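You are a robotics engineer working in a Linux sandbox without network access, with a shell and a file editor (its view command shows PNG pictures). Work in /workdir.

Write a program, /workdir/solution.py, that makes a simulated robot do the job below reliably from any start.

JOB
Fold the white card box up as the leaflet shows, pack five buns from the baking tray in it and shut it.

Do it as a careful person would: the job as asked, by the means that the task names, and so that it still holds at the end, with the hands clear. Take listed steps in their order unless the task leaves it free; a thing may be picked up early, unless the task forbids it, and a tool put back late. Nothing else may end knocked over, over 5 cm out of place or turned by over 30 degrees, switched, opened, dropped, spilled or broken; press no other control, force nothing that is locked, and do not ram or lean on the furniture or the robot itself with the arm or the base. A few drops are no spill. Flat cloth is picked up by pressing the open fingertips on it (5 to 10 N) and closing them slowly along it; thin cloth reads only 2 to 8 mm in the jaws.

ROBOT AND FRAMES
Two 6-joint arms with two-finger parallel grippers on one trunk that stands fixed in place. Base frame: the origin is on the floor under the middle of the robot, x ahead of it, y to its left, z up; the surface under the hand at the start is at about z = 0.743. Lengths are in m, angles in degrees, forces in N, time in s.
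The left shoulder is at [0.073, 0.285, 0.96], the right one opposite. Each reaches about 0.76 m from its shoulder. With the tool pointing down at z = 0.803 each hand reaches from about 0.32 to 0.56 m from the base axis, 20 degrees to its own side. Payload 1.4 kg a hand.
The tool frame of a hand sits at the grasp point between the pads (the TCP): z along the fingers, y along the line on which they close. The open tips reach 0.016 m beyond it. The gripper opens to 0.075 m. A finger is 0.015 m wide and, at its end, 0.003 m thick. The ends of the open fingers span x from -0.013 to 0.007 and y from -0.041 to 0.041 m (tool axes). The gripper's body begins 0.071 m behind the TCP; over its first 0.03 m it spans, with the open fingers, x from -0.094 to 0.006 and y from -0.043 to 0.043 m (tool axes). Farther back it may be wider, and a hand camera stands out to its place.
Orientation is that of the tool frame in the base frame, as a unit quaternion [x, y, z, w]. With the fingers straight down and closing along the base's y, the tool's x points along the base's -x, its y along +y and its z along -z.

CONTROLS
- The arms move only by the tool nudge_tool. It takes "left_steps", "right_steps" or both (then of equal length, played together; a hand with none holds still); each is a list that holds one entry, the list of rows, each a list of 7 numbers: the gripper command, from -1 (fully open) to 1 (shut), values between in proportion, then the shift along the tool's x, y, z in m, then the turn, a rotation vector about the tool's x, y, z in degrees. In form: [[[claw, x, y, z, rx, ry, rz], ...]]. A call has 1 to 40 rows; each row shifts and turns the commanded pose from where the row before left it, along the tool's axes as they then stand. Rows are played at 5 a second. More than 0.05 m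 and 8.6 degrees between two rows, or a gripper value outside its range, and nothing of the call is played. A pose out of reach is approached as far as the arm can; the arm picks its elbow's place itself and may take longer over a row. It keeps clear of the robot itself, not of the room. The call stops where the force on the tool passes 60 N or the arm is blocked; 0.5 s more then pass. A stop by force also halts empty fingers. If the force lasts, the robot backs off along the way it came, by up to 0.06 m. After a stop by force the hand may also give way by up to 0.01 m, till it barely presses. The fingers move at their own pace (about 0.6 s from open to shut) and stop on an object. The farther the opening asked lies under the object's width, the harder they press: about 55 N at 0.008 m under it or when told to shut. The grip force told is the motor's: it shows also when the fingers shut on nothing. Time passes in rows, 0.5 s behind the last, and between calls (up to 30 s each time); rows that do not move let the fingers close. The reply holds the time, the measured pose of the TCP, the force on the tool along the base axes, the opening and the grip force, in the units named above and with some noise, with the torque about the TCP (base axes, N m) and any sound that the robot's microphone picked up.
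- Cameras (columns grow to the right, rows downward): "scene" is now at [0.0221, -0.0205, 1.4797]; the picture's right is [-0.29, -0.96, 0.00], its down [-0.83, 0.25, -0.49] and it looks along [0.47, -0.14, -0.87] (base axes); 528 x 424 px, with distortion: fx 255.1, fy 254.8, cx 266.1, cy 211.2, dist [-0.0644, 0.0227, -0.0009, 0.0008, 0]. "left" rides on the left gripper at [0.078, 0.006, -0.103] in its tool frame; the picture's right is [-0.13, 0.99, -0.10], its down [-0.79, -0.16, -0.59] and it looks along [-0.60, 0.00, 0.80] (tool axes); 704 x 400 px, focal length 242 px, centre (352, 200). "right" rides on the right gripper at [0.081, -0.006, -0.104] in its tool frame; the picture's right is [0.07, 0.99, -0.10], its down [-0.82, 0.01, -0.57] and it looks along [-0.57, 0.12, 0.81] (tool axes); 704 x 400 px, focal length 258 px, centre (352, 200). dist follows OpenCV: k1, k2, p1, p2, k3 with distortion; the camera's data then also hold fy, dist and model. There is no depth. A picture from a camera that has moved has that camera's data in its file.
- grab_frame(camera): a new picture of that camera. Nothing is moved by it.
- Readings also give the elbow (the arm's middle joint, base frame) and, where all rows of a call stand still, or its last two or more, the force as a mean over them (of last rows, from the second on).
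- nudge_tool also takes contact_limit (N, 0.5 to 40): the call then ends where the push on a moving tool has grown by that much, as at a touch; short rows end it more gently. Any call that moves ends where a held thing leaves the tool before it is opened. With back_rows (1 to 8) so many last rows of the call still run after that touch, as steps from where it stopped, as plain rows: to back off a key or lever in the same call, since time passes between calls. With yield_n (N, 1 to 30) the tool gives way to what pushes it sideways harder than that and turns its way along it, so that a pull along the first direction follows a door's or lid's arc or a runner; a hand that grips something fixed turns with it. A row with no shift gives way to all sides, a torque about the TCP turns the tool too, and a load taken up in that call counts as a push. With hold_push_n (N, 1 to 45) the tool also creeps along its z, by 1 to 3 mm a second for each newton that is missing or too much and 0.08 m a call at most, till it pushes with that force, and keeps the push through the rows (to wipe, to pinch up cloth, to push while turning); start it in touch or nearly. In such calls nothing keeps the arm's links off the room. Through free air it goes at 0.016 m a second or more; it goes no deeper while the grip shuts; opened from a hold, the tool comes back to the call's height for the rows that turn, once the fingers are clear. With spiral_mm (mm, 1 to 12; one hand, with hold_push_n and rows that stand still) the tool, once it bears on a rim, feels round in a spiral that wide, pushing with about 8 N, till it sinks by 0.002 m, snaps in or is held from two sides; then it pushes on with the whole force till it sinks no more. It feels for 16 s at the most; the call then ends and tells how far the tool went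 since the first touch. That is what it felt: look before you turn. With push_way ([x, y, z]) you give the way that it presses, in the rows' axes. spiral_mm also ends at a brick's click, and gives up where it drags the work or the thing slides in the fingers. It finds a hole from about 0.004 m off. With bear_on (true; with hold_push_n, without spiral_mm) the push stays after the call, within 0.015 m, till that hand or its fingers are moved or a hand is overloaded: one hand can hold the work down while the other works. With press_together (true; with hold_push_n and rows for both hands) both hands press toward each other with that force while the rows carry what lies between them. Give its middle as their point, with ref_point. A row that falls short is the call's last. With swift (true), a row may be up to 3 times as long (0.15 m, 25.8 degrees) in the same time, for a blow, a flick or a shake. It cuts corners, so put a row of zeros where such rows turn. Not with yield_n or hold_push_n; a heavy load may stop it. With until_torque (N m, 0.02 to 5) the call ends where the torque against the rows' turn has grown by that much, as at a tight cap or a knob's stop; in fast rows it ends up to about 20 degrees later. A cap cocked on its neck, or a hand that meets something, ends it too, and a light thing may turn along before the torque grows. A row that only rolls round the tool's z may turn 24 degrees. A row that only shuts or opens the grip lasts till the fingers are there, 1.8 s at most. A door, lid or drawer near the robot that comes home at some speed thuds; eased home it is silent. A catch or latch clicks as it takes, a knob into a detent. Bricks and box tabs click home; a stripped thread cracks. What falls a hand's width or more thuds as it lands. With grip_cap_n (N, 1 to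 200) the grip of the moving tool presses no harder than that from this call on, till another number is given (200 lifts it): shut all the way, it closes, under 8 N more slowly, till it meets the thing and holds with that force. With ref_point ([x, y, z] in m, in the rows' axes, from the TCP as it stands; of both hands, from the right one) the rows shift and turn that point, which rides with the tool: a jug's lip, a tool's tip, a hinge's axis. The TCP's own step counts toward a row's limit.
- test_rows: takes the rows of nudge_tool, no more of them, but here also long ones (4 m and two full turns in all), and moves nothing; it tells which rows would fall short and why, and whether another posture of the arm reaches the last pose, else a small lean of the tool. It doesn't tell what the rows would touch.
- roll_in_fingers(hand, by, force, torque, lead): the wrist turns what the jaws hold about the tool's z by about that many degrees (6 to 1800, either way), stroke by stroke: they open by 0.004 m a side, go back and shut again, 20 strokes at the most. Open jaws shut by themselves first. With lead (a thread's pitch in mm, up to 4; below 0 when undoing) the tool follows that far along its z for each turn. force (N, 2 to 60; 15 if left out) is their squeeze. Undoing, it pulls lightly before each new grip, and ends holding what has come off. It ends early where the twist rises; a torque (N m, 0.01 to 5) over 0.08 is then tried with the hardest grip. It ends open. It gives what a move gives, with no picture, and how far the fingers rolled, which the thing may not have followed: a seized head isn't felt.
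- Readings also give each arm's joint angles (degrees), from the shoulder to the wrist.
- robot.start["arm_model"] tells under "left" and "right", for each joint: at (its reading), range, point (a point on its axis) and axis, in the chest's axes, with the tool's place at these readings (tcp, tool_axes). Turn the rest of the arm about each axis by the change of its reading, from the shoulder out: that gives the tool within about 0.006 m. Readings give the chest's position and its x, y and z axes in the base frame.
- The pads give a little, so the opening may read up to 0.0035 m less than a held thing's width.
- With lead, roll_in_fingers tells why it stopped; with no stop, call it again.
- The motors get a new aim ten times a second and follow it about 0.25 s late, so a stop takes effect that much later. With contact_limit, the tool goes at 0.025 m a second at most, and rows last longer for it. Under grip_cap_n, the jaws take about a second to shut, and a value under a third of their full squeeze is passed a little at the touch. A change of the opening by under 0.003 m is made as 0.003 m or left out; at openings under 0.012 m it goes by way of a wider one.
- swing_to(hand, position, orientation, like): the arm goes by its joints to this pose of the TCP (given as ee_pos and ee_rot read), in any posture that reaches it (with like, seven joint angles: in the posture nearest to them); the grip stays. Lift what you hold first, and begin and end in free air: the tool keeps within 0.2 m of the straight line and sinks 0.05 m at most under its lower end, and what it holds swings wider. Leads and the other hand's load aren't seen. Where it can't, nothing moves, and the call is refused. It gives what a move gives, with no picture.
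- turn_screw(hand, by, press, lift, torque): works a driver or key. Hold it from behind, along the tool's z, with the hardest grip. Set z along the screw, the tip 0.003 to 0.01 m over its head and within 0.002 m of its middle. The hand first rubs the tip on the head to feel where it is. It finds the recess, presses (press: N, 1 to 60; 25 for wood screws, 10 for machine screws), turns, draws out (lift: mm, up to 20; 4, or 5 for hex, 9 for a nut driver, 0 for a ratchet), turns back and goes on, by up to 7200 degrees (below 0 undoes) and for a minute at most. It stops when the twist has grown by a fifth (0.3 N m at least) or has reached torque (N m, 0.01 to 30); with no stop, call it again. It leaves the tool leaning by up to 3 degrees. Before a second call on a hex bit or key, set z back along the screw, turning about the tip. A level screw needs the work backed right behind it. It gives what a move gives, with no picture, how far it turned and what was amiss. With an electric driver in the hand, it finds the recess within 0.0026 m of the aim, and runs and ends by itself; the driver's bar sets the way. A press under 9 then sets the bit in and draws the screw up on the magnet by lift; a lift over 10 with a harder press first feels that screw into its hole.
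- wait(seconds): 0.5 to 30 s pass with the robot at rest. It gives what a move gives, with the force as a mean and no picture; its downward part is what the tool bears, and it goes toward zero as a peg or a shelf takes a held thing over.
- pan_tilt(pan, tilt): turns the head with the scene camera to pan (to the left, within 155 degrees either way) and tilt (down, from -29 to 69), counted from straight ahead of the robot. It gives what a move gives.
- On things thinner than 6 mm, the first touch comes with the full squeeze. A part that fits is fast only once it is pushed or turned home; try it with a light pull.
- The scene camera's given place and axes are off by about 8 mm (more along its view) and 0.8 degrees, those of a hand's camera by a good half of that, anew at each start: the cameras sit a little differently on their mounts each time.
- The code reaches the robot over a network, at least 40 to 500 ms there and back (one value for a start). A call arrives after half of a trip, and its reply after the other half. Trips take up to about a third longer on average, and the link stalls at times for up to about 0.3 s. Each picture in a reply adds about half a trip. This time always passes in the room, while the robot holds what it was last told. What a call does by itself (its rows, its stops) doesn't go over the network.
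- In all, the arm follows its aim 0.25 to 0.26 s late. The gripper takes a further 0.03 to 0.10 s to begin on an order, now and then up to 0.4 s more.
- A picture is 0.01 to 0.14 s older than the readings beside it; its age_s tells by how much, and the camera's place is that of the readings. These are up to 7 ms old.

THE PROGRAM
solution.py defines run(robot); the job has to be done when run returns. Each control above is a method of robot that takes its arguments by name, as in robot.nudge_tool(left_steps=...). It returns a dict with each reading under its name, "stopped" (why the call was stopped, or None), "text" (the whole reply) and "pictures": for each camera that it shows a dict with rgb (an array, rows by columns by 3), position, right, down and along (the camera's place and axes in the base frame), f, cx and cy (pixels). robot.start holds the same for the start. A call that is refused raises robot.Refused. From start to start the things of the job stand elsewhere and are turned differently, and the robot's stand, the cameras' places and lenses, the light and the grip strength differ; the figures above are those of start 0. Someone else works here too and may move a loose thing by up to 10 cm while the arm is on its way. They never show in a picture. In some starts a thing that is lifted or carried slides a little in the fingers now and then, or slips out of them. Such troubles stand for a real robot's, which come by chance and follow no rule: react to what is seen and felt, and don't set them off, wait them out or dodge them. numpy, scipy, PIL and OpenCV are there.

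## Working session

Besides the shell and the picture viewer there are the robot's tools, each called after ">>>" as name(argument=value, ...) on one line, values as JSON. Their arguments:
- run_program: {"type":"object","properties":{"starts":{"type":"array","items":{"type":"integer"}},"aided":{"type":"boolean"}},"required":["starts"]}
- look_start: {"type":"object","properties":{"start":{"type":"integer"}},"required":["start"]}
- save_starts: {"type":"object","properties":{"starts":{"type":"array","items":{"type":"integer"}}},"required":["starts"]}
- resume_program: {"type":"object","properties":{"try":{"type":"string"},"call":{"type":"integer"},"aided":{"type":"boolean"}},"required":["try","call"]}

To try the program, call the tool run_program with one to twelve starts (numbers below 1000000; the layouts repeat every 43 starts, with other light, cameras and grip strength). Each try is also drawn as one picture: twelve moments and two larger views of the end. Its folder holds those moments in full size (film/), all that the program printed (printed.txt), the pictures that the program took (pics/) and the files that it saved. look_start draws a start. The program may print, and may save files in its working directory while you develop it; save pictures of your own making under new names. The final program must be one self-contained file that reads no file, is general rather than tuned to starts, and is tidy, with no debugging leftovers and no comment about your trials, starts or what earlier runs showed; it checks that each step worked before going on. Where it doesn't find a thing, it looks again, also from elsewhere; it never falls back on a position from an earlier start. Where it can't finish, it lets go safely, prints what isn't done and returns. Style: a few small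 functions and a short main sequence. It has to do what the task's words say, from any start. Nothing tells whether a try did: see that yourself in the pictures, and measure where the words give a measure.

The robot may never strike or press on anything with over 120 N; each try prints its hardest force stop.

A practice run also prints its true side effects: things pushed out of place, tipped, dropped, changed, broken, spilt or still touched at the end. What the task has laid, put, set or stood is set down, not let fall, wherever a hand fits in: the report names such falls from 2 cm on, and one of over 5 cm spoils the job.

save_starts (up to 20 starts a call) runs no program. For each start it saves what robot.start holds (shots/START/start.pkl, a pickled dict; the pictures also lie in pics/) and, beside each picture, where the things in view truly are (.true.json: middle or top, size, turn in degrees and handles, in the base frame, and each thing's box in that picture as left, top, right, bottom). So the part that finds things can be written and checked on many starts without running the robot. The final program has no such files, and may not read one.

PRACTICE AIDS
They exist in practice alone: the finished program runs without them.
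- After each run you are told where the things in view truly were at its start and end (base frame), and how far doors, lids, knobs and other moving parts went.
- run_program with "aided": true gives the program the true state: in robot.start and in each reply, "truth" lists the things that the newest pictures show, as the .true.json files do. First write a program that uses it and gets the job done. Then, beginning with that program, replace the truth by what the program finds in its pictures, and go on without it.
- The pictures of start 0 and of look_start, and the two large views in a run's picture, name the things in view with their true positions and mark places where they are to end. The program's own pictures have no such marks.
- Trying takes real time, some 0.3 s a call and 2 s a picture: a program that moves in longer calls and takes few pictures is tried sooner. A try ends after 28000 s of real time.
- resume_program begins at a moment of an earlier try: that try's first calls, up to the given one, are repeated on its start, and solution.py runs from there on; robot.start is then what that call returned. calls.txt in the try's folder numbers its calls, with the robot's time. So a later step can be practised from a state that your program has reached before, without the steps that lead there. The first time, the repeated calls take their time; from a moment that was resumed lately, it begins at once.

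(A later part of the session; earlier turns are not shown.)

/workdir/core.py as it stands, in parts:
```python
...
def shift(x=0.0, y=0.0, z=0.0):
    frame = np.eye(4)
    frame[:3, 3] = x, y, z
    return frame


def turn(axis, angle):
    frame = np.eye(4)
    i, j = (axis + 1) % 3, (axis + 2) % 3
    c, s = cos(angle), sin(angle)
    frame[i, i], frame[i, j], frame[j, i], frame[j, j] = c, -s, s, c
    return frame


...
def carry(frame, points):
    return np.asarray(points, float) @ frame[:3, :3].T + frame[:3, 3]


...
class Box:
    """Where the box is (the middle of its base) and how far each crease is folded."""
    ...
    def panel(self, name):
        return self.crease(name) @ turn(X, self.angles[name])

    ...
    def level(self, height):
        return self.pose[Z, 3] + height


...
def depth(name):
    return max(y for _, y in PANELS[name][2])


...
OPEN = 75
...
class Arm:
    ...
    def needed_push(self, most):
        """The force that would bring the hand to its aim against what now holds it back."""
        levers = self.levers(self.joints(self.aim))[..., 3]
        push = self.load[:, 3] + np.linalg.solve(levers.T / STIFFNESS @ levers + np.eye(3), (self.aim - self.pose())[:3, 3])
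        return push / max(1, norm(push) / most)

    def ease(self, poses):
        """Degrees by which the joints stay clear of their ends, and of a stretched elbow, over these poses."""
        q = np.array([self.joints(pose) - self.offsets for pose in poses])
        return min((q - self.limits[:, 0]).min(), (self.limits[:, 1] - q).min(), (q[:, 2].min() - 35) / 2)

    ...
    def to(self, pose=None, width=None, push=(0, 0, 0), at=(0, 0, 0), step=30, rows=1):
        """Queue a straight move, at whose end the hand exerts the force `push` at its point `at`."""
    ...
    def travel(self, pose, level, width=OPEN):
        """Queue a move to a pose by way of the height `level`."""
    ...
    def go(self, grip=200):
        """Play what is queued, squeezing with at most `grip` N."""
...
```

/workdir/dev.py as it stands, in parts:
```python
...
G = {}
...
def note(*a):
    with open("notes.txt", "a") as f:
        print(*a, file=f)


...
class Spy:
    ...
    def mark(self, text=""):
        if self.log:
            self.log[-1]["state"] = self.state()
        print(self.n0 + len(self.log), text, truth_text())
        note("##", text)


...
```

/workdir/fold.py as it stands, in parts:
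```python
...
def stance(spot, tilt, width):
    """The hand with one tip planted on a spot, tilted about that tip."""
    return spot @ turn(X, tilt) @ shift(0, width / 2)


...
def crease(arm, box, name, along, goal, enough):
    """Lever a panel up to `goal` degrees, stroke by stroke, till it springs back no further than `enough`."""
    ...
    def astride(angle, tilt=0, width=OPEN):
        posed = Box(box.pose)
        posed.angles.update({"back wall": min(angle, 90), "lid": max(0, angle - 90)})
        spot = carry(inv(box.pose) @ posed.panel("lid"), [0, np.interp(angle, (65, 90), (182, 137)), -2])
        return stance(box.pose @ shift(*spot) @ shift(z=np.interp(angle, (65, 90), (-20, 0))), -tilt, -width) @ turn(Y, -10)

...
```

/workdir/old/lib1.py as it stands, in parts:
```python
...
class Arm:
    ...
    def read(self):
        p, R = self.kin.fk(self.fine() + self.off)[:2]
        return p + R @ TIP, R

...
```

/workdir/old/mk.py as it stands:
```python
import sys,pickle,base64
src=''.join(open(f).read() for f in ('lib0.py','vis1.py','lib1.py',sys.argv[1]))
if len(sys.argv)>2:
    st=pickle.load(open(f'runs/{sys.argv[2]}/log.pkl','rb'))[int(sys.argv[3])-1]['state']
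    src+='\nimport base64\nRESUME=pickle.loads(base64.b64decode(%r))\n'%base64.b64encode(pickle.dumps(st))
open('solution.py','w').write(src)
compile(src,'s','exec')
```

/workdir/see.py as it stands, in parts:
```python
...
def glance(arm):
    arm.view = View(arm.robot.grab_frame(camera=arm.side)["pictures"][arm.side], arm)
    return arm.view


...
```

```bash
cd /workdir && cat fold.py dev.py mk.py e13.py e17.py e18.py e20.py e22.py e23.py
```

```text
# ---------------------------------------------------------------- folding

def park(arm):
    side = np.sign(arm.foot[Y, 3])
    arm.travel(shift(250, 500 * side, 960) @ turn(Z, 40 * side), TABLE + 100).go()


def leans(*angles, rolls=(0, 180)):
    """Turns of the hand about its closing line, either way round, that keep the camera high."""
    ways = [turn(Y, angle) @ turn(Z, roll) for angle in angles for roll in rolls]
    return [way for way in ways if way[Z, X] < sin(26)]


def stance(spot, tilt, width):
    """The hand with one tip planted on a spot, tilted about that tip."""
    return spot @ turn(X, tilt) @ shift(0, width / 2)


# The stages of a stroke on a new crease and on a broken one: tilt, press (N), grip (N).
BITE = [(-2.5, 45, 22), (7, 45, 22), (16, 42, 22), (24, 30, 13), (32, 22, 9)]
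BEND = [(0, 25, 8), (14, 25, 8), (24, 25, 8), (32, 22, 8)]


def lever(arm, box, name, along, way, goal):
    """One stroke: plant a tip inside the crease, catch the panel's edge with the other finger and tilt."""
    start = box.angles[name]
    overhang = max(carry(inv(box.crease(name)), box.corners(part))[:, Y].max() for part in carried_by(name) if "ear" not in part)
    inside = min(67 - overhang, 32 if name == "inner wall" else depth(name) - 3)
    shut = 40 if start < 30 else 2 + inside * sin(goal) / sin(goal - 32)
    stages = BITE if start < 8 else BEND

    def hand(tilt, width):
        return stance(box.crease(name) @ shift(along, -inside, 1.5), tilt, width) @ way

    def move(tilt, press, width, claw, rows=1):
        return arm.to(hand(tilt, width), claw, (0, 0, -press), (0, -way[Y, Y] * width / 2, 0), rows=rows)

    tilt, press, grip = stages[0]
    approach(arm, box, shift(z=25) @ hand(tilt, OPEN))
    arm.to(shift(z=8) @ hand(tilt, OPEN)).to(hand(tilt, OPEN), step=4)
    move(tilt, press, OPEN, OPEN).go(grip)
    for tilt, press, grip in stages:
        move(tilt, press, min(67, arm.opening()), 52 if grip > 10 else shut, rows=3).go(grip)
    move(tilt, press, arm.opening(), shut, rows=3).go(grip)
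    width = arm.opening()
    move(tilt, press, width, shut, rows=14)
    for part in (0.25, 0.5, 0.75, 1):
        opened = width + (OPEN - width) * min(1, 1.5 * part)
        move(tilt * (1 - 0.8 * part), press, opened, opened)
    arm.to().to(shift(z=15) @ arm.aim).to().go(grip)


def crease(arm, box, name, along, goal, enough):
    """Lever a panel up to `goal` degrees, stroke by stroke, till it springs back no further than `enough`."""
    spot = box.crease(name) @ shift(along, -25, 1.5)
    way = arm.handiest([stance(spot, -3, OPEN), stance(spot, 0, OPEN) @ shift(z=80), stance(spot, 32, OPEN), stance(spot, 32, 20)], leans(0, 10, -10, 20, -20)) @ turn(Y, -5) @ shift(-15)
    for _ in range(8):
        lever(arm, box, name, along, way, goal)
        look(arm, box, carried_by(name) if "side" in name and box.angles[name] > 30 else [name])
        if box.angles[name] > enough:
            return
    raise Failed(f"the {name} would not fold")


def slide(arm, box, goal):
    """Take the box by a raised side and slide it to the goal."""
    holds = [inv(box.pose) @ box.panel(name) @ shift(along, 32) @ turn(X, -90) @ turn(X, (90 - box.angles[name]) / 2) @ way
             for way in leans(0, 15, -15) for along in (0, 45, -45) for name in ("left side", "right side") if box.angles[name] > 55]
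    hold = arm.handiest([box.pose, goal, shift(z=50) @ box.pose, shift(z=50) @ goal], holds)
    arm.travel(box.pose @ hold, box.level(80), 30).to(width=0, rows=4).go(30)
    start, way = box.pose, twist(inv(box.pose) @ goal)
    for part in np.linspace(0, 1, 5):
        arm.to(start @ untwist(way * part) @ shift(z=1) @ hold, step=15)
    arm.to().to(width=30, rows=3).to(arm.aim @ shift(z=45)).to(width=OPEN, rows=2).go(30)
    box.pose = goal
    look(arm, box)


def pin(arm, box, spots, press=15):
    """Hold the box down with both tips, at the first of these spots that comes easily."""
    spot = box.pose @ arm.handiest([box.pose, shift(z=70) @ box.pose], spots)
    arm.travel(shift(z=14) @ spot, box.level(70), 0).to(spot, step=4).to(push=(0, 0, -press)).go(30)


def fold_ear(arm, box, name, peak=145, enough=68):
    """Take an ear by its faces and roll it in about its crease, well past square."""
    side, up = PANELS[name][0], np.sign(PANELS[name][2][1][0])

    def hold(angle, stand=85):
        posed = Box(box.pose)
        posed.angles.update({side: stand, name: angle})
        spot = carry(posed.panel(name), [33 * up, 36, 0])
        posed.angles[side] = 85
        return shift(*spot - posed.panel(name)[:3, 3]) @ posed.panel(name) @ turn(Y, 90 * up)

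    def farthest(way):
        return next((angle - 5 for angle in range(int(start), peak, 5) if arm.ease([hold(angle) @ way]) < 2), peak)

    for _ in range(4):
        start, stand = box.angles[name], box.angles[side]
        way = max(turn(Z, 90), turn(Z, -90), key=farthest)
        end = farthest(way)
        arm.travel(hold(start, stand) @ way, box.level(75), 34).to(width=0, rows=5).go(40)
        for angle in [*np.linspace(start, end, 20), *[end] * 18, *np.linspace(end, 0.6 * end, 8)]:
            arm.to(hold(angle) @ way)
        arm.to(hold(angle, stand + 3) @ way).to(width=25, rows=3).to(shift(z=40) @ arm.aim).go(40)
        box.angles[name] = angle
        look(arm, box, [name])
        if box.angles[name] > enough:
            return
    raise Failed(f"the {name} would not fold")


def roll_front(arm, box):
    """Raise the front wall with the outer finger, and turn the inner wall down over the ears with the other."""
    def hand(y, z, tilt, width, lean=22):
        return stance(box.pose @ shift(55, y - 96.5, z), tilt, width) @ turn(Y, -lean) @ turn(Z, 180)

    sweep = [(-57 * cos(a) + 20 * cos(max(a, 55)) - 2, 57 * sin(a) - 20 * sin(max(a, 55)), 35, OPEN) for a in np.linspace(box.angles["front wall"], 86, 6)]
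    sweep += [(-5, 37, 35, OPEN), (-5, 38, 35, 60), (-5, 38, 35, 46), (-5, 38, 26, 39), (-5, 42, 8, 34)]
    note("ease", arm.ease([hand(*p) for p in sweep]))
    approach(arm, box, hand(*sweep[0]) @ shift(0, 10, 55), 110)
    arm.to(hand(*sweep[0]) @ shift(0, 8)).go()
    for step in sweep:
        arm.to(hand(*step), step[3], arm.needed_push(20), rows=3).go(40)
    for z, width, press in (42, 32, 6), (40, 32, 12), (35, 32, 18), (30, 32, 24), (25, 32, 28), (20, 28, 24):
        arm.to(hand(-5, z, 0, width), width, (0, 2, -press), rows=4).go(40)
        glance(arm)
    for width, press in (22, 20), (15, 30), (10, 35), (10, 45), (0, 45), (0, 45):
        arm.to(hand(-2, 10, 0, max(width, 10), 27), width, (0, 0, -press), (94, 0, 87), rows=4).go(30)
        glance(arm)


def raise_back(arm, box, peak=70):
    """Lift the lid by a wing, which may swivel in the fingers, so that the back wall's crease gives."""
    def hold(angle):
        return box.crease("back wall") @ turn(X, angle) @ shift(-87, 150, 22) @ turn(X, -0.6 * angle)

    start = box.angles["back wall"]
    way = arm.handiest([hold(start), hold(peak)], [turn(Z, -90), turn(Z, 90)])
    note("way", twist(way), arm.ease([hold(start) @ way, hold(peak) @ way]))
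    arm.travel(hold(start) @ way, hold(start)[Z, 3] + 60, 30).to(width=0, rows=5).go(30)
    for angle in [*np.linspace(start, peak, 8), peak, peak, *np.linspace(peak, 0.5 * peak, 3)]:
        arm.to(hold(angle) @ way, push=arm.needed_push(8), rows=3).go(30)
    arm.to().to(width=30, rows=3).to(arm.aim @ shift(z=50)).to(width=OPEN, rows=2).go(30)
    box.angles["back wall"] = angle


def shut(arm, helper, box):
    """Push the lid over with one finger behind it, and tuck the flap in with the other."""
    def astride(angle, tilt=0, width=OPEN):
        posed = Box(box.pose)
        posed.angles.update({"back wall": min(angle, 90), "lid": max(0, angle - 90)})
        spot = carry(inv(box.pose) @ posed.panel("lid"), [0, np.interp(angle, (65, 90), (182, 137)), -2])
        return stance(box.pose @ shift(*spot) @ shift(z=np.interp(angle, (65, 90), (-20, 0))), -tilt, -width) @ turn(Y, -10)

    start = box.angles["back wall"]
    note("ease", [round(arm.ease([astride(a)])) for a in range(30, 181, 15)])
    arm.travel(astride(start) @ shift(0, 15), astride(start)[Z, 3] + 75).go()
    for angle in np.arange(start, 136, 8):
        arm.to(astride(angle), push=arm.needed_push(6), rows=2).go()
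    helper.to(helper.aim @ shift(-20, 0, 60))
    park(helper)
    for angle, tilt, width in (142, 0, OPEN), (150, 0, OPEN), (158, 0, 62), (158, -4, 47), (158, -6, 44), (165, -13, 44), (172, -20, 44), (174, -20, 55), (176, 0, OPEN), (180, 8, OPEN), (182, 8, OPEN), (182, 8, OPEN), (182, 8, OPEN):
        arm.to(astride(angle, tilt, width), width, arm.needed_push(12), (0, width / 2, 0), rows=3).go(8)
        glance(arm)


import pickle, base64, traceback
np.set_printoptions(precision=1, suppress=True, linewidth=170)
RESUME = None
G = {}
SHORT = {"left side": "Ls", "right side": "Rs", "left front ear": "LF", "right front ear": "RF", "left back ear": "LB", "right back ear": "RB", "front wall": "fw", "wall top": "wt", "inner wall": "iw", "back wall": "bw", "lid": "lid", "left lid wing": "Lw", "right lid wing": "Rw", "lid flap": "fl"}
LONG = {v: k for k, v in SHORT.items()}
TRUE = {}


def note(*a):
    with open("notes.txt", "a") as f:
        print(*a, file=f)


def take_truth(r):
    for t in r.get("truth", []):
        if t["name"].startswith("white card box"):
            TRUE[t["name"][15:]] = t
    TRUE["now"] = {t["name"][15:] for t in r.get("truth", [])}


def true_box():
    c = np.array(TRUE[""]["centre"]) * 1000
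    a = TRUE[""]["yaw"]
    piv = {"front wall": -90, "back wall": 90, "left side": 180, "right side": 0}
    ds = [np.angle(complex(*(np.array(TRUE[k]["pivot"]) * 1000 - c)[:2]) * np.exp(-1j * np.radians(a + v))) for k, v in piv.items() if k in TRUE["now"]]
    box = Box(shift(*c) @ turn(Z, a + np.degrees(np.mean(ds + [0]))))
    for k in SHORT:
        if k in TRUE:
            box.angles[k] = TRUE[k]["now"]
    return box


def truth_text():
    if "" not in TRUE:
        return ""
    t = TRUE[""]
    out = f"box {' '.join(str(round(v * 1000)) for v in t['centre'])} {t['yaw']:.0f}" + (f" tilt {t['tilt']}" if t["tilt"] else "")
    return out + "".join(f" {s}{'' if k in TRUE['now'] else '?'}{TRUE[k]['now']:.0f}" for k, s in SHORT.items() if k in TRUE and abs(TRUE[k]["now"]) > 1.5)


class Spy:
    def __init__(self, robot):
        self.real, self.start, self.Refused, self.log = robot, dict(robot.start), robot.Refused, []
        self.n0, self.told = 0, []
        if RESUME:
            self.start = dict(RESUME["start"], **robot.start)
            TRUE.update(RESUME["true"])
            self.n0 = RESUME["n"]
        self.last = self.start
        take_truth(robot.start)

    def state(self):
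        out = {k: {n: v for n, v in o.__dict__.items() if n not in ("robot", "queue", "reply", "view", "other")} for k, o in G.items()}
        return pickle.dumps(dict(out, n=self.n0 + len(self.log), true=TRUE, start={k: v for k, v in dict(self.start, **self.last).items() if k not in ("pictures", "truth")}))

    def __getattr__(self, name):
        def call(**kw):
            r = getattr(self.real, name)(**kw)
            if name == "test_rows":
                if "every row is in reach" not in r["text"]:
                    note("   TEST", r["text"][:260].replace("\n", " "))
                self.log.append(dict(self.last, call=name, pictures={}))
                self.log[-1]["state"] = self.state()
                return r
            take_truth(r) if "truth" in r else 0
            self.log.append(dict(r, call=name))
            words = [self.n0 + len(self.log), name[:4]]
            if "left_ee_pos" in r:
                self.last = r
            else:
                self.log[-1] = dict(self.last, **self.log[-1])
            for side in ("left", "right"):
                if side + "_steps" in kw and name == "nudge_tool" and side in G:
                    a = G[side]
                    a.reply = r
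                    B = G["box"].pose
                    p, g = inv(B) @ a.pose(), inv(B) @ a.aim
                    words[1:] = [f"{r['t']:.0f}s", side[0], np.round(p[:3, 3]).astype(int), "err", np.round(np.r_[(p - g)[:3, 3], twist(p @ inv(g))[3:]]).astype(int), f"w {a.opening():.1f}/{a.width:.0f}"]
            extra = [l for l in r.get("text", "").split("\n") if not l.startswith(("t:", "left_", "right_", "chest", "head", "left joints", "right joints"))]
            if name != "grab_frame":
                now = truth_text().split()
                note(*words, "|", *now[1:5] * (now[:5] != self.told[:5]), *[w for w in now[5:] if w not in self.told and "?" not in w], *extra)
                self.told = [w.replace("?", "") for w in now]
            self.log[-1]["state"] = self.state()
            return r
        return call

    def mark(self, text=""):
        if self.log:
            self.log[-1]["state"] = self.state()
        print(self.n0 + len(self.log), text, truth_text())
        note("##", text)


def run(robot):
    spy = Spy(robot)
    G["left"], G["right"] = Arm(spy, "left"), Arm(spy, "right")
    G["box"] = Box(np.eye(4))
    G["left"].other, G["right"].other = G["right"], G["left"]
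    if RESUME:
        for k in G:
            G[k].__dict__.update({n: np.c_[0 * v[:, 0], v[:, 1], 0 * v[:, 0], v[:, 0]] if n == "load" and v.shape == (3, 2) else v for n, v in RESUME[k].items() if n != "load" or v.ndim == 2})
        for k in ("left", "right"):
            glance(G[k])
    try:
        main(spy, G["left"], G["right"])
    except Exception:
        print(traceback.format_exc()[-900:])
    finally:
        pickle.dump(spy.log, open("log.pkl", "wb"))


def watched(f):
    def g(arm, box, *a, **k):
        r = f(arm, box, *a, **k)
        if "" in TRUE:
            t = true_box()
            e = twist(inv(t.pose) @ box.pose)
            note("   ", f.__name__, f"{r:.2f}", "pose err", e[[0, 1, 2, 5]], *[f"{SHORT[n]} {box.angles[n]:.0f}/{t.angles[n]:.0f}" for n in SHORT if abs(box.angles[n] - t.angles[n]) > 2.5], "off", arm.offsets - (arm.usual if f.__name__ != "calibrate" else 0))
        else:
            note("   ", f.__name__, f"{r:.2f}", twist(box.pose)[[0, 1, 2, 5]], *[f"{SHORT[n]}{box.angles[n]:.0f}" for n in SHORT if abs(box.angles[n]) > 2.5])
        arm.robot.log[-1]["state"] = arm.robot.state()
        return r
    return g


look, calibrate, approach = watched(look), watched(calibrate), watched(approach)
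import sys,pickle,base64
files=[a for a in sys.argv[1:] if a.endswith('.py')];rest=[a for a in sys.argv[1:] if not a.endswith('.py')]
src=''.join(open(f).read() for f in ['core.py','see.py']+files[:-1]+['dev.py',files[-1]])
if 'true_calibrate' in open(files[-1]).read(): src+='\nOLD={}\nexec(%r,OLD)\n'%(open('lib0.py').read()+open('vis1.py').read())
if rest:
    log=pickle.load(open(f'runs/{rest[0]}/log.pkl','rb'))
    st=[l['state'] for l in log if pickle.loads(l['state'])['n']==int(rest[1])][0]
    src+='\nRESUME=pickle.loads(base64.b64decode(%r))\n'%base64.b64encode(st)
open('solution.py','w').write(src)
compile(src,'s','exec')


def main(robot, L, R):
    park(L), park(R)
    box = survey(robot, L)
    crease(L, box, "left side", 30, 142, 66)
    slide(L, box, shift(410, 230, box.level(0)))
    crease(L, box, "right side", -30, 142, 66)
    robot.mark("sides")
    L.travel(box.pose @ shift(0, 150, 130) @ turn(Z, -90), 0).go()
    bring_in(R, box, [shift(0, -170, 80) @ turn(Z, 80) @ turn(Y, -15), shift(-110, -120, 130) @ turn(X, 15) @ turn(Z, 20)])
    robot.mark("right in")
    for x, names in ((60, ("left front ear", "left back ear")), (-60, ("right back ear", "right front ear"))):
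        pin(R, box, [shift(x, -180, 1.5) @ turn(Z, 75) @ turn(Y, -22) @ shift(5)])
        for name in names:
            look(L, box)
            fold_ear(L, box, name)
            L.to(width=OPEN, rows=3).go()
            look(L, box, [name])
            robot.mark(name)


def main(robot, L, R):
    box = G["box"]
    crease(L, box, "right side", -30, 160, 81)
    robot.mark("Rs")
    crease(L, box, "left side", 30, 160, 81)
    robot.mark("sides")
    L.travel(box.pose @ shift(0, 150, 130) @ turn(Z, -90), 0).go()
    bring_in(R, box, [shift(0, -170, 70) @ turn(Z, 80) @ turn(Y, -15), shift(-60, -130, 120) @ turn(X, 15) @ turn(Z, 20), shift(30, -160, 120) @ turn(X, 20) @ turn(Z, 140)])
    for x, names in ((65, ("left front ear", "left back ear")), (-65, ("right back ear", "right front ear"))):
        pin(R, box, [shift(x, -183, 1.5) @ turn(Y, -3 if x > 0 else -12) @ turn(X, 23)])
        look(L, box)
        for name in names:
            fold_ear(L, box, name)
    R.to().to(shift(z=60) @ R.aim)
    park(R)
    robot.mark("ears")
    crease(L, box, "inner wall", 0, 165, 78)
    robot.mark("inner")
    crease(L, box, "front wall", 0, 90, 24)
    robot.mark("front")
    slide(L, box, shift(400, 200, box.level(0)) @ turn(Z, -8))
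    pin(L, box, [shift(0, 10, 1.5) @ turn(X, -28) @ way for way in leans(0, 10, -10)], 30)
    robot.mark("pinned")
    roll_front(R, box)
    robot.mark("rolled")
    R.to(width=25, rows=3).to(shift(z=60) @ R.aim).go()
    glance(R)
    robot.mark("off")


def main(robot, L, R):
    box = G["box"]
    slide(L, box, shift(400, 200, box.level(0)) @ turn(Z, -25))
    pin(L, box, [shift(0, 10, 1.5) @ turn(X, -28) @ way for way in leans(0, 10, -10)], 30)
    robot.mark("pinned")
    roll_front(R, box)
    robot.mark("rolled")
    R.to().to(width=25, rows=3).to(shift(z=60) @ R.aim).go()
    glance(R)
    robot.mark("off")


def main(robot, L, R):
    box = G["box"]
    robot.mark("slid")
    crease(L, box, "left lid wing", 100, 165, 84)
    robot.mark("Lw")
    slide(L, box, shift(380, 150, box.level(0)) @ turn(Z, -15))
    robot.mark("slid")


def main(robot, L, R):
    box = G["box"]
    L.travel(box.pose @ shift(-87, 246, 100) @ turn(Z, -90), 0).go()
    pin(R, box, [shift(0, 10, 1.5) @ turn(X, 30) @ way for way in leans(0, -10, -20)], 18)
    look(L, box)
    raise_back(L, box)
    robot.mark("raised")
    R.to().travel(box.pose @ shift(0, -112, 8) @ turn(X, 30) @ turn(Z, 90), box.level(90)).go()
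    robot.grab_frame(camera="scene")
    robot.mark("blocked")
    box.angles["back wall"] = true_box().angles["back wall"]
    shut(L, box)
    robot.grab_frame(camera="scene")
    robot.mark("shut")
    L.to().to(shift(z=60) @ L.aim, step=5).go()
    robot.wait(seconds=3)
    robot.grab_frame(camera="scene")
    robot.mark("off")


def main(robot, L, R):
    box = G["box"]
    box.angles["back wall"] = 22
    shut(L, R, box)
    robot.grab_frame(camera="scene")
    robot.mark("shut")
    for _ in range(4):
        L.to(shift(z=10) @ L.aim, step=5).go()
    robot.wait(seconds=3)
    robot.grab_frame(camera="scene")
    robot.mark("off")
```

```bash
cd /workdir && cat brief.sh show.py crop.py ov.py; ls runs | tail -8; ls runs/061_start7 runs/061_start7/film; tail -20 runs/061_start7/notes.txt
```

```text
python3 show.py $1 ${2:-0} ${3:-9999} | sed 's/^[0-9]* [0-9]*s [lr] .*\] w [0-9.]*\/[0-9]* | *F.*//; s/.*\] w/w/; s/F \[.*\]//; s/|//; s/pose err.*\] \(.*\)off.*/\1/; s/pose err.*//; s/approach/ap/' | grep -v '^ *$' | cut -c1-90 | tr '\n' ';' | sed 's/  */ /g; s/##/\n##/g'; echo
import sys,pickle,numpy as np
r=sys.argv[1];a,b=int(sys.argv[2]),int(sys.argv[3])
log=pickle.load(open(f'runs/{r}/log.pkl','rb'))
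N={pickle.loads(l['state'])['n']:l for l in log}
on=False
for line in open(f'runs/{r}/notes.txt'):
    w=line.split()
    if w and w[0].isdigit():
        n=int(w[0]);on=a<=n<=b
        if on:
            s={'l':'left','r':'right'}.get(w[2]) if len(w)>2 else None
            print(line.rstrip()[:230],*(['F',np.round(N[n][s+'_force']).astype(int),N[n][s+'_grasp_force']] if s else []))
    elif on: print(line.rstrip()[:200])
import sys,pickle,numpy as np,cv2
r=sys.argv[1];ns=[int(a) for a in sys.argv[3:]];x0,y0,x1,y1,s,cols=map(int,sys.argv[2].split(','))
log=pickle.load(open(f'runs/{r}/log.pkl','rb'))
N={pickle.loads(l['state'])['n']:l for l in log}
ims=[]
for n in ns:
    p=list(N[n]['pictures'].values())[0]
    im=cv2.resize(np.asarray(p['rgb'])[y0:y1,x0:x1,::-1],None,fx=s,fy=s,interpolation=cv2.INTER_CUBIC)
    cv2.putText(im,str(n),(4,16),0,.5,(0,0,255));ims.append(im)
ims+=[ims[0]*0]*(-len(ims)%cols)
cv2.imwrite('v/a.png',np.vstack([np.hstack(ims[i:i+cols]) for i in range(0,len(ims),cols)]))
exec(open('off.py').read())
ims=[]
for a in sys.argv[1:]:
    if '_' in a: F={f[0]['n']:f for f in frames(a)};continue
    st,cam,arm,p=F[int(a)];box=restore(st,arm)
    v=View(p,arm)
    if not arm and box.pose[2,3]==0: box=find_blank(v)[0]
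    ims.append(draw(v,box,1) if arm else draw(v,box,2)[250:650,150:854])
tile(ims)
054_start7
055_start7
056_start7
057_start7
058_start7
059_start7
060_start7
061_start7
runs/061_start7:
calls.txt
film
film.png
log.pkl
notes.txt
pics
printed.txt
solution.py

runs/061_start7/film:
00_993s.png
01_993s.png
02_993s.png
03_993s.png
04_993s.png
05_993s.png
06_993s.png
07_993s.png
08_993s.png
09_1011s.png
10_1011s.png
11_1011s.png
ease [28, 27, 27, 26, 28, 29, 29, 30, 31, 32, 34]
745 998s l [  2 290  67] err [2 0 2 0 0 0] w 75.0/75 | 380 149 733 -15 Ls89 Rs89 LB82 RB82 fw90 wt83 bw22 lid-2 Lw90 Rw93 fl93
747 998s l [  0 275  65] err [0 1 0 0 0 0] w 75.0/75 | 379 148 733 -16 bw23
749 1000s l [ -1 261  94] err [-1  0 -1  1  1  0] w 75.0/75 | 379 146 733 -16 bw28 lid2
751 1001s l [  0 244 121] err [0 2 0 1 0 0] w 75.0/75 | 379 145 734 -16 tilt 1 bw31 lid6
753 1002s l [ -1 222 147] err [-1  1  1  1  1  0] w 75.0/75 | 378 145 733 -16 LB84 RB84 wt82 bw41 lid4
755 1003s l [ -1 197 167] err [-1  0  1  0  1  0] w 75.0/75 | LB86 RB86 bw49
757 1004s l [  0 170 184] err [0 1 1 0 0 0] w 75.0/75 | 379 145 733 -16 LB87 RB87 bw57
759 1005s l [ -1 139 193] err [-1  2  0  1  0  0] w 75.0/75 | bw64 lid6
761 1006s l [  1 105 193] err [ 1  1 -1  0  0  0] w 75.0/75 | LB88 RB88 bw71 lid8
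763 1007s l [  0  73 191] err [ 0 -1  1  0  0  0] w 75.0/75 | LB89 RB89 bw78 lid9
765 1008s l [  0  53 186] err [0 2 0 0 0 0] w 75.0/75 | bw84
767 1009s l [  0  32 183] err [ 0 -1 -1  0  0  0] w 75.0/75 | LB90 RB90 bw90
769 1010s l [ -1  16 179] err [-1  2  0  1  0  0] w 75.0/75 | lid16
771 1011s l [ -1  -3 172] err [-1  1  0  1  1  0] w 75.0/75 | 378 145 733 -15 lid25
   TEST left hand would fall short: row 2 (row 2: the arm would meet the other arm; short by 0.006 m and 0.0 degrees; no clear posture reaches the last pose from here; it does with the tool turned by [-14.0, 4.0, -2.0] degrees about the base axes)
```

View /workdir/start0/pics/000_scene.png

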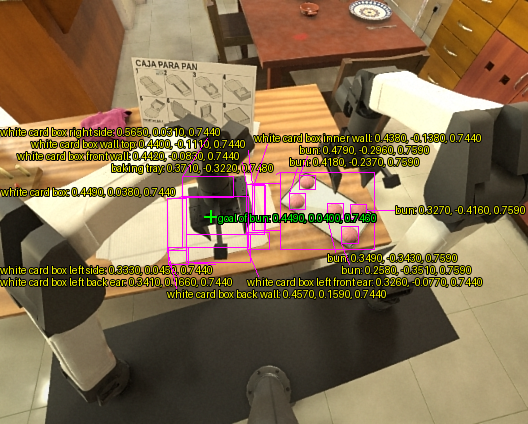

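```bash
cd /workdir && python3 - <<'E'
s=open('fold.py').read()
s=s.replace("for angle in np.arange(start, 136, 8):\n        arm.to(astride(angle), push=arm.needed_push(6), rows=2).go()","for angle in np.arange(start, 112, 8):\n        arm.to(astride(angle), push=arm.needed_push(6), rows=2).go()")
s=s.replace("for angle, tilt, width in (142, 0, OPEN),","for angle, tilt, width in (118, 0, OPEN), (126, 0, OPEN), (134, 0, OPEN), (142, 0, OPEN),")
open('fold.py','w').write(s)
E
python3 mk.py fold.py e23.py 058_start7 741
```

```text
(no output)
```

>>> resume_program(try="058_start7", call=741, aided=true)

```text
start 7: the program ran to its end; ended at 1047 s after 89 calls; force stops 0; side effects: bun box lid is still touched; bun box flap is still touched; bun box inner is still touched; picture: runs/062_start7/film.png
truly, at the start (base frame, m): white card box middle [0.414, 0.245, 0.733], turned -1.0 degrees; bun middle [0.472, -0.262, 0.748], turned 77.0 degrees; white card box inside top [0.414, 0.246, 0.734], turned -1.0 degrees; bun middle [0.467, -0.172, 0.748], turned -101.0 degrees; bun middle [0.406, -0.224, 0.748], turned 42.0 degrees; bun middle [0.528, -0.089, 0.748], turned -33.0 degrees; bun middle [0.431, -0.041, 0.748], turned 81.0 degrees; white card box front wall middle [0.412, 0.123, 0.733], turned to -0.0 degrees (shut 90.0, open 0.0); white card box left front ear middle [0.296, 0.124, 0.733], turned to -0.0 degrees (shut 90.0, open 0.0); white card box wall top middle [0.412, 0.096, 0.733], turned to -0.0 degrees (shut 90.0, open 0.0); baking tray middle [0.461, -0.153, 0.736], turned -12.0 degrees; white card box inner wall middle [0.412, 0.068, 0.733], turned to 0.0 degrees (shut 90.0, open 0.0); white card box left side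 middle [0.297, 0.246, 0.733], turned to 0.0 degrees (shut 90.0, open 0.0); white card box right front ear middle [0.528, 0.121, 0.733], turned to -0.0 degrees (shut 90.0, open 0.0); white card box right side middle [0.53, 0.243, 0.733], turned to 0.0 degrees (shut 90.0, open 0.0); white card box back wall middle [0.415, 0.366, 0.733], turned to -0.0 degrees (shut 90.0, open 0.0)
truly, at the end (base frame, m): white card box middle [0.371, 0.115, 0.769], turned -14.0 degrees; bun middle [0.472, -0.262, 0.748], turned 77.0 degrees; bun middle [0.467, -0.172, 0.748], turned -101.0 degrees; bun middle [0.406, -0.224, 0.748], turned 42.0 degrees; bun middle [0.528, -0.089, 0.748], turned -33.0 degrees; bun middle [0.431, -0.041, 0.748], turned 81.0 degrees; white card box lid flap middle [0.358, 0.062, 0.833], turned to 117.7 degrees (shut 90.0, open 0.0); white card box wall top middle [0.355, 0.049, 0.85], turned to 82.3 degrees (shut 90.0, open 0.0); white card box lid middle [0.378, 0.141, 0.815], turned to 90.4 degrees (shut 90.0, open 0.0); white card box inner wall middle [0.354, 0.044, 0.827], turned to 96.8 degrees (shut 90.0, open 0.0); white card box front wall middle [0.352, 0.037, 0.828], turned to 89.5 degrees (shut 90.0, open 0.0); white card box left front ear middle [0.292, 0.056, 0.827], turned to 89.6 degrees (shut 90.0, open 0.0); white card box left lid wing middle [0.291, 0.152, 0.799], turned to 89.6 degrees (shut 90.0, open 0.0); white card box right side middle [0.463, 0.102, 0.792], turned to 89.0 degrees (shut 90.0, open 0.0); white card box left side middle [0.284, 0.146, 0.792], turned to 89.0 degrees (shut 90.0, open 0.0); white card box back wall middle [0.395, 0.212, 0.755], turned to 87.2 degrees (shut 90.0, open 0.0)
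truly, parts that move: white card box front wall turns from 90 (shut) to 0 (open) degrees: -0 at the start, -0 to 89.5 on the way, 89.5 at the end; white card box left front ear turns from 90 (shut) to 0 (open) degrees: -0 at the start, -0 to 89.9 on the way, 89.6 at the end; white card box wall top turns from 90 (shut) to 0 (open) degrees: -0 at the start, -0 to 82.8 on the way, 82.3 at the end; white card box inner wall turns from 90 (shut) to 0 (open) degrees: 0 at the start, 0 to 96.8 on the way, 96.8 at the end; white card box left side turns from 90 (shut) to 0 (open) degrees: 0 at the start, 0 to 89 on the way, 89 at the end; white card box right front ear turns from 90 (shut) to 0 (open) degrees: -0 at the start, -0 to -0 on the way, -0 at the end; white card box right side turns from 90 (shut) to 0 (open) degrees: 0 at the start, 0 to 89 on the way, 89 at the end; white card box back wall turns from 90 (shut) to 0 (open) degrees: -0 at the start, -0 to 90.5 on the way, 87.2 at the end
820 shut box 372 131 758 -15 tilt 16 Ls89 Rs89 LF90 RF?90 LB?90 RB?90 fw89 wt82 iw97 bw?84 lid90 Lw90 Rw92 fl118
830 off box 371 115 769 -14 tilt 22 Ls89 Rs89 LF90 RF?90 LB?90 RB?90 fw90 wt82 iw97 bw?84 lid90 Lw90 Rw92 fl118
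```

```bash
cd /workdir && python3 show.py 062_start7 765 840
```

```text
765 1008s l [  0  54 185] err [ 0  2 -1  0  0  0] w 75.0/75 | bw84 F [3 1 1] 0.2
767 1009s l [  0  32 183] err [ 0 -1 -2  0  0  0] w 75.0/75 | 378 145 733 -15 LB90 RB90 bw90 F [1 1 0] 0.0
769 1010s l [  0  15 179] err [0 1 0 0 0 0] w 75.0/75 | lid16 F [2 1 1] 0.0
771 1017s r [  49 -658  230] err [ 1  1  3 -1 -1  0] w 75.0/75 | 375 132 733 -15 lid11 F [1 0 0] 0.0
773 1018s l [  0  -4 172] err [0 0 1 0 0 0] w 75.0/75 | 373 126 733 -15 lid17 F [-2  3  1] 0.0
776 1020s l [  0 -21 164] err [ 0 -1  2  0  0  0] w 75.0/75 | 371 117 733 -15 lid22 F [0 2 2] 0.0
779 1021s l [  0 -36 151] err [ 0 -2  1  0  0  0] w 75.0/75 | 370 116 733 -15 iw97 lid31 F [0 1 2] 0.0
782 1022s l [  0 -46 140] err [0 2 4 1 0 0] w 75.0/75 | lid38 F [0 1 5] 0.5
785 1024s l [  0 -51 135] err [ 0  8 15  3 -1  0] w 75.0/75 | lid40 fl92 F [-2  1 10] 0.7
788 1026s l [  1 -64 101] err [ 1 -3 -2  1 -1 -1] w 70.2/62 | lid60 fl125 F [-2  2  8] 9.3
791 1027s l [  1 -63  98] err [  1 -10  -3  -1   0  -1] w 69.9/47 | bw89 lid63 fl126 F [-1  0  5] 9.3
794 1028s l [  2 -59  95] err [ 2 -7 -6 -1  0 -1] w 69.2/44 | bw84 lid69 F [-1  0  4] 5.8
797 1030s l [  1 -58  80] err [ 1 -1 -2  0  0  0] w 66.9/44 | 372 123 733 -14 lid75 fl127 F [-2  0  4] 6.6
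800 1032s l [  1 -60  64] err [1 0 0 0 0 0] w 66.7/44 | 372 124 733 -15 lid81 Rw92 F [0 1 2] 4.8
803 1033s l [  1 -62  60] err [1 4 3 1 0 0] w 66.7/55 | lid83 F [-1  0  5] 4.6
806 1034s l [ -1 -59  75] err [-1 19 13  6 -1 -1] w 75.2/75 | 371 127 739 -15 tilt 4 lid82 fl117 F [ 0 -2 11] 0.1
809 1036s l [ -1 -49  78] err [-1 29 21 11 -2  0] w 75.2/75 | 372 131 759 -15 16 fw89 lid90 fl118 F [-2 -2 23] 0.2
812 1037s l [ -1 -50  78] err [-1 27 25 11 -2  0] w 75.2/75 | F [-4  0 28] 0.8
815 1038s l [ -1 -50  77] err [-1 28 25 11 -2  0] w 75.2/75 | F [-3  0 29] 1.3
818 1040s l [ -1 -50  77] err [-1 28 25 11 -2  0] w 75.2/75 | 372 131 758 -15 F [-1  0 27] 1.2
## shut
822 1041s l [  0 -46  82] err [ 0 31 19 10 -1 -1] w 75.2/75 | 372 131 761 -15 17 fw90 fl119 F [-2  0 13] 0.8
824 1042s l [  0 -46  83] err [ 0 31 11  9 -1  0] w 75.2/75 | 373 131 761 -15 F [-2  1  6] 0.2
826 1043s l [  1 -48  86] err [ 1 29  4  8 -1  0] w 75.2/75 | 373 129 764 -14 19 F [0 2 4] 0.1
828 1044s l [  3 -58  93] err [ 3 19  1  5 -1  0] w 75.0/75 | 371 115 769 -14 22 fl118 F [1 0 2] 0.1
829 wait |
## off
```

View /workdir/runs/062_start7/film.png

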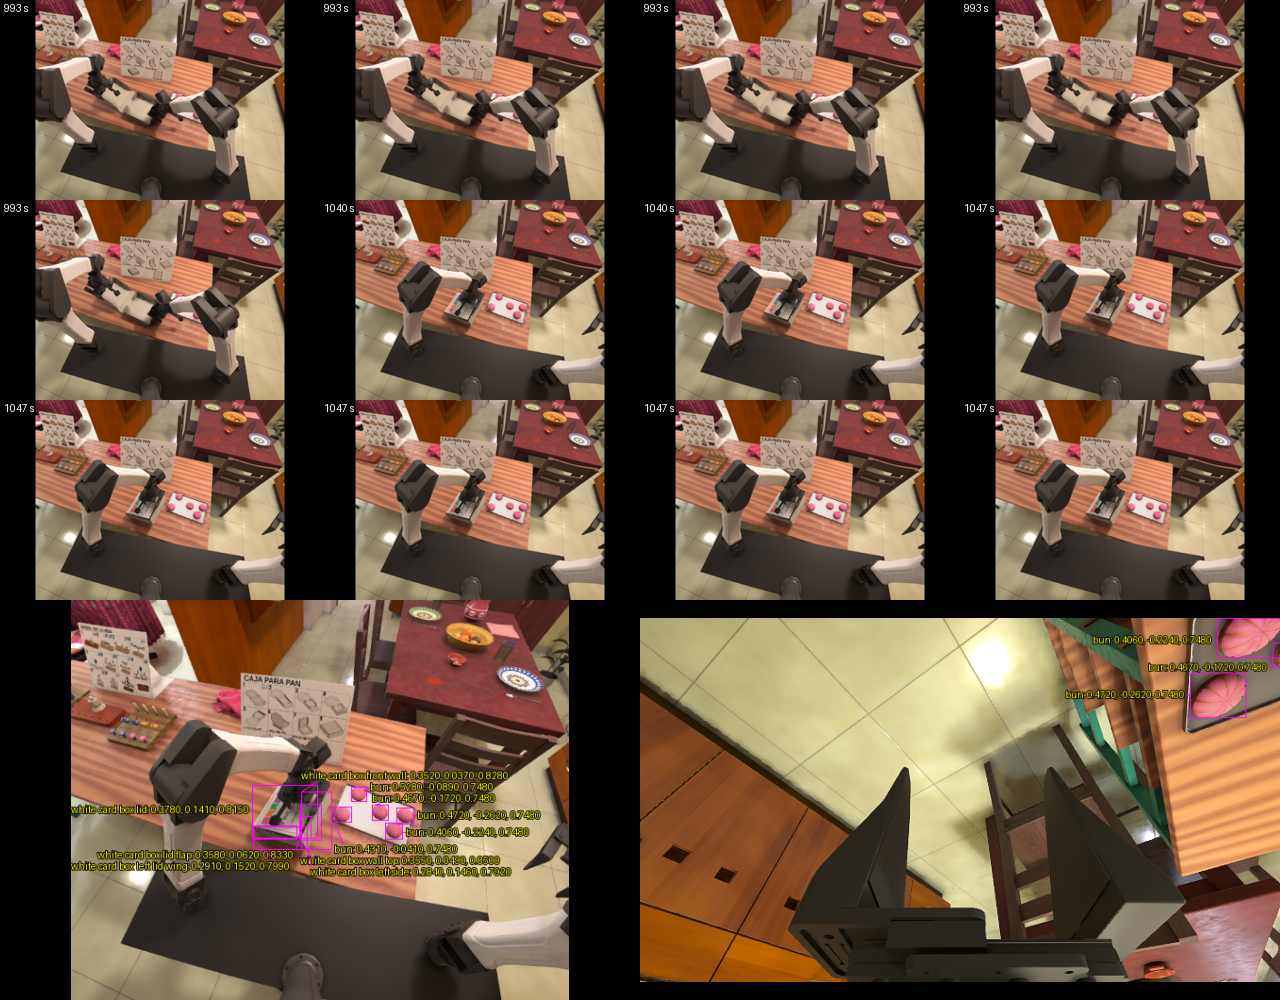

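```bash
cd /workdir && cat > e24.py <<'E'


def main(robot, L, R):
    box = G["box"]
    box.pose = box.pose @ shift(0, -34)
    arm = L
    def astride(angle, tilt=0, width=OPEN):
        posed = Box(box.pose)
        posed.angles.update({"back wall": min(angle, 90), "lid": max(0, angle - 90)})
        spot = carry(inv(box.pose) @ posed.panel("lid"), [0, np.interp(angle, (65, 90), (182, 137)), -2])
        return stance(box.pose @ shift(*spot) @ shift(z=np.interp(angle, (65, 90), (-20, 0))), -tilt, -width) @ turn(Y, -10)
    for angle, tilt, width in (134, 0, OPEN), (142, 0, OPEN), (150, 0, OPEN), (158, 0, 62), (158, -4, 47), (158, -6, 44), (165, -13, 44), (172, -20, 44), (174, -20, 55), (176, 0, OPEN), (180, 8, OPEN), (182, 8, OPEN), (182, 8, OPEN), (182, 8, OPEN):
        arm.to(astride(angle, tilt, width), width, arm.needed_push(12), (0, width / 2, 0), rows=3).go(8)
        glance(arm)
    robot.mark("shut")
    for _ in range(4):
        L.to(shift(z=10) @ L.aim, step=5).go()
    robot.wait(seconds=3)
    robot.grab_frame(camera="scene")
    robot.mark("off")
E
python3 mk.py fold.py e24.py 062_start7 783
```

```text
(no output)
```

>>> resume_program(try="062_start7", call=783, aided=true)

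```text
start 7: the program ran to its end; ended at 1050 s after 54 calls; force stops 0; side effects: bun box lid is still touched; picture: runs/063_start7/film.png
truly, at the start (base frame, m): white card box middle [0.414, 0.245, 0.733], turned -1.0 degrees; bun middle [0.472, -0.262, 0.748], turned 77.0 degrees; white card box inside top [0.414, 0.246, 0.734], turned -1.0 degrees; bun middle [0.467, -0.172, 0.748], turned -101.0 degrees; bun middle [0.406, -0.224, 0.748], turned 42.0 degrees; bun middle [0.528, -0.089, 0.748], turned -33.0 degrees; bun middle [0.431, -0.041, 0.748], turned 81.0 degrees; white card box front wall middle [0.412, 0.123, 0.733], turned to -0.0 degrees (shut 90.0, open 0.0); white card box left front ear middle [0.296, 0.124, 0.733], turned to -0.0 degrees (shut 90.0, open 0.0); white card box wall top middle [0.412, 0.096, 0.733], turned to -0.0 degrees (shut 90.0, open 0.0); baking tray middle [0.461, -0.153, 0.736], turned -12.0 degrees; white card box inner wall middle [0.412, 0.068, 0.733], turned to 0.0 degrees (shut 90.0, open 0.0); white card box left side middle [0.297, 0.246, 0.733], turned to 0.0 degrees (shut 90.0, open 0.0); white card box right front ear middle [0.528, 0.121, 0.733], turned to -0.0 degrees (shut 90.0, open 0.0); white card box right side middle [0.53, 0.243, 0.733], turned to 0.0 degrees (shut 90.0, open 0.0); white card box back wall middle [0.415, 0.366, 0.733], turned to -0.0 degrees (shut 90.0, open 0.0)
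truly, at the end (base frame, m): white card box middle [0.365, 0.094, 0.733], turned -11.0 degrees; bun middle [0.473, -0.273, 0.748], turned 78.0 degrees; bun middle [0.467, -0.183, 0.748], turned -100.0 degrees; bun middle [0.407, -0.236, 0.748], turned 43.0 degrees; bun middle [0.527, -0.099, 0.748], turned -32.0 degrees; bun middle [0.43, -0.052, 0.748], turned 81.0 degrees; white card box lid flap middle [0.348, 0.013, 0.816], turned to 93.1 degrees (shut 90.0, open 0.0); white card box lid middle [0.367, 0.103, 0.809], turned to 72.8 degrees (shut 90.0, open 0.0); white card box wall top middle [0.346, 0.003, 0.782], turned to 82.3 degrees (shut 90.0, open 0.0); white card box inner wall middle [0.347, 0.007, 0.758], turned to 96.8 degrees (shut 90.0, open 0.0); white card box front wall middle [0.346, 0.0, 0.757], turned to 89.5 degrees (shut 90.0, open 0.0); white card box left lid wing middle [0.279, 0.112, 0.791], turned to 88.2 degrees (shut 90.0, open 0.0); white card box left front ear middle [0.285, 0.015, 0.757], turned to 89.6 degrees (shut 90.0, open 0.0); white card box left side middle [0.275, 0.113, 0.757], turned to 89.5 degrees (shut 90.0, open 0.0); white card box right side middle [0.455, 0.076, 0.757], turned to 89.9 degrees (shut 90.0, open 0.0); baking tray middle [0.461, -0.164, 0.736], turned -11.0 degrees
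truly, parts that move: white card box front wall turns from 90 (shut) to 0 (open) degrees: -0 at the start, -0 to 89.5 on the way, 89.5 at the end; white card box left front ear turns from 90 (shut) to 0 (open) degrees: -0 at the start, -0 to 89.6 on the way, 89.6 at the end; white card box wall top turns from 90 (shut) to 0 (open) degrees: -0 at the start, -0 to 82.8 on the way, 82.3 at the end; white card box inner wall turns from 90 (shut) to 0 (open) degrees: 0 at the start, 0 to 96.8 on the way, 96.8 at the end; white card box left side turns from 90 (shut) to 0 (open) degrees: 0 at the start, 0 to 89.5 on the way, 89.5 at the end; white card box right front ear turns from 90 (shut) to 0 (open) degrees: -0 at the start, -0 to -0 on the way, -0 at the end; white card box right side turns from 90 (shut) to 0 (open) degrees: 0 at the start, 0 to 89.9 on the way, 89.9 at the end; white card box back wall turns from 90 (shut) to 0 (open) degrees: -0 at the start, -0 to 90.5 on the way, 85.9 at the end
827 shut box 365 105 772 -12 tilt 24 Ls90 Rs?90 LF90 RF?90 LB?90 RB?90 fw89 wt82 iw97 bw?86 lid80 Lw88 Rw91 fl97
837 off box 365 94 733 -11 Ls90 Rs90 LF90 RF?90 LB?90 RB?90 fw90 wt82 iw97 bw?86 lid73 Lw88 Rw?91 fl93
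```

```bash
cd /workdir && python3 show.py 063_start7 765 860
```

```text
787 1024s l [ -5 -30 143] err [-5  5 -6  2  1  0] w 75.0/75 | 363 104 735 -12 tilt 2 Ls89 Rs89 fw90 wt82 iw97 bw90 lid37 Lw90 Rw93 fl93 F [-2  2  0] 0.2
790 1026s l [ -3 -40 136] err [-3  8  1  2  0  1] w 75.0/75 | 362 95 733 -12 lid40 F [ 3 -2  2] 0.1
793 1027s l [ -3 -44 132] err [-3 15 12  4  0  1] w 75.2/75 | lid42 F [-2  5  8] 0.2
796 1029s l [ -2 -47 127] err [-2 13 24  5 -1  1] w 75.0/62 | lid44 F [-1  2 19] 12.0
799 1030s l [ -2 -48 120] err [-2  5 18  5 -1  1] w 75.0/47 | bw87 lid52 F [-5  4 20] 11.5
802 1032s l [ -2 -43 115] err [-2  8 14  4 -1  1] w 75.0/44 | bw80 lid60 fl94 F [-3  0 18] 12.3
805 1033s l [ -4 -51 104] err [-4  5 22  3 -1 -1] w 73.8/44 | Ls90 bw82 lid62 Lw93 fl97 F [-5  4 18] 4.9
808 1034s l [ -3 -53  78] err [-3  6 15  5 -1 -1] w 75.0/44 | 362 97 748 -12 tilt 9 Rs90 fw89 bw86 lid80 Lw90 F [-7  2 17] 10.9
811 1036s l [ -3 -55  76] err [-3 10 19  6 -1 -1] w 75.0/55 | 362 97 746 -12 8 F [-4 -1 18] 11.5
814 1037s l [ -3 -38  98] err [-3 40 37 14 -3 -1] w 75.2/75 | 364 102 765 -12 20 Rw92 F [-7 -2 30] 0.4
817 1038s l [ -5 -29 102] err [-5 49 45 17 -3  0] w 75.2/75 | 364 105 772 -12 24 Lw89 F [-5 -2 37] 0.3
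820 1040s l [ -5 -30 102] err [-5 48 50 17 -3  0] w 75.2/75 | Rw91 F [-10   1  39] 0.9
823 1041s l [ -5 -29 102] err [-5 49 49 17 -3  0] w 75.2/75 | 365 105 772 -12 Lw88 F [-6  0 40] 0.9
826 1042s l [ -4 -29 102] err [-4 48 50 17 -3  0] w 75.2/75 | F [-8  0 40] 0.8
## shut
829 1043s l [ -3 -27 109] err [-3 51 46 16 -3  0] w 75.2/75 | 365 105 773 -12 25 F [-6 -2 26] 0.5
831 1044s l [ -3 -26 110] err [-3 52 37 16 -3 -1] w 75.2/75 | 365 105 774 -12 fl98 F [-4  0 22] 0.5
833 1046s l [  2 -59  95] err [ 2 18 13  5 -1  0] w 75.0/75 | 367 101 733 -12 fw90 lid71 fl101 F [ 0 -1  2] 0.1
835 1046s l [  2 -72  92] err [2 5 0 1 0 0] w 75.0/75 | 365 94 733 -11 lid73 fl93 F [0 0 0] 0.2
836 wait |
## off
```

```bash
cd /workdir && python3 - <<'E'
s=open('fold.py').read()
s=s[:s.index("def shut(")]
s+='''def behind_lid(box, angle):
    """The shut hand behind the lid, when the back wall and the lid are folded by `angle` together."""
    lid = box.crease("back wall") @ turn(X, min(angle, 90)) @ shift(0, depth("back wall")) @ turn(X, max(0, angle - 90))
    spot = carry(inv(box.pose) @ lid, [0, np.interp(angle, (25, 70, 85, 95), (175, 162, 162, 95)), np.interp(angle, (25, 70), (-20, -5))])
    return box.pose @ shift(*spot) @ turn(X, np.interp(angle, (25, 85, 110, 160), (-20, -42, -42, -25))) @ turn(Y, -10)


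def swing_lid(arm, box, start, end):
    for angle in np.linspace(start, end, 2 + int(abs(end - start) / 7))[1:]:
        arm.to(behind_lid(box, angle), push=arm.needed_push(8), rows=2).go()


def shut(arm, helper, box):
    """Push the lid over against the helper's tips, which then guide the flap in."""
    def front(y, z):
        return box.pose @ shift(0, y, z) @ turn(X, 40) @ turn(Y, -10)

    start = box.angles["back wall"]
    note("ease", [round(arm.ease([behind_lid(box, a)])) for a in range(30, 181, 15)], helper.ease([front(-103, 38), front(-80, 58)]))
    helper.travel(front(-110, 38), box.level(90), 0).to(front(-103, 38)).go(30)
    arm.travel(behind_lid(box, start) @ shift(0, 15), behind_lid(box, start)[Z, 3] + 75, 0).go(30)
    swing_lid(arm, box, start, 155)
    arm.robot.grab_frame(camera="scene")
    helper.to(front(-108, 60)).to(front(-83, 60), step=8).go(30)
    swing_lid(arm, box, 155, 171)
    arm.robot.grab_frame(camera="scene")
    helper.to(front(-108, 60), step=8).to(front(-103, 38)).go(30)
    swing_lid(arm, box, 171, 184)
    swing_lid(arm, box, 184, 186)
'''
open('fold.py','w').write(s)
E
python3 mk.py fold.py e23.py 058_start7 741
```

```text
(no output)
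```

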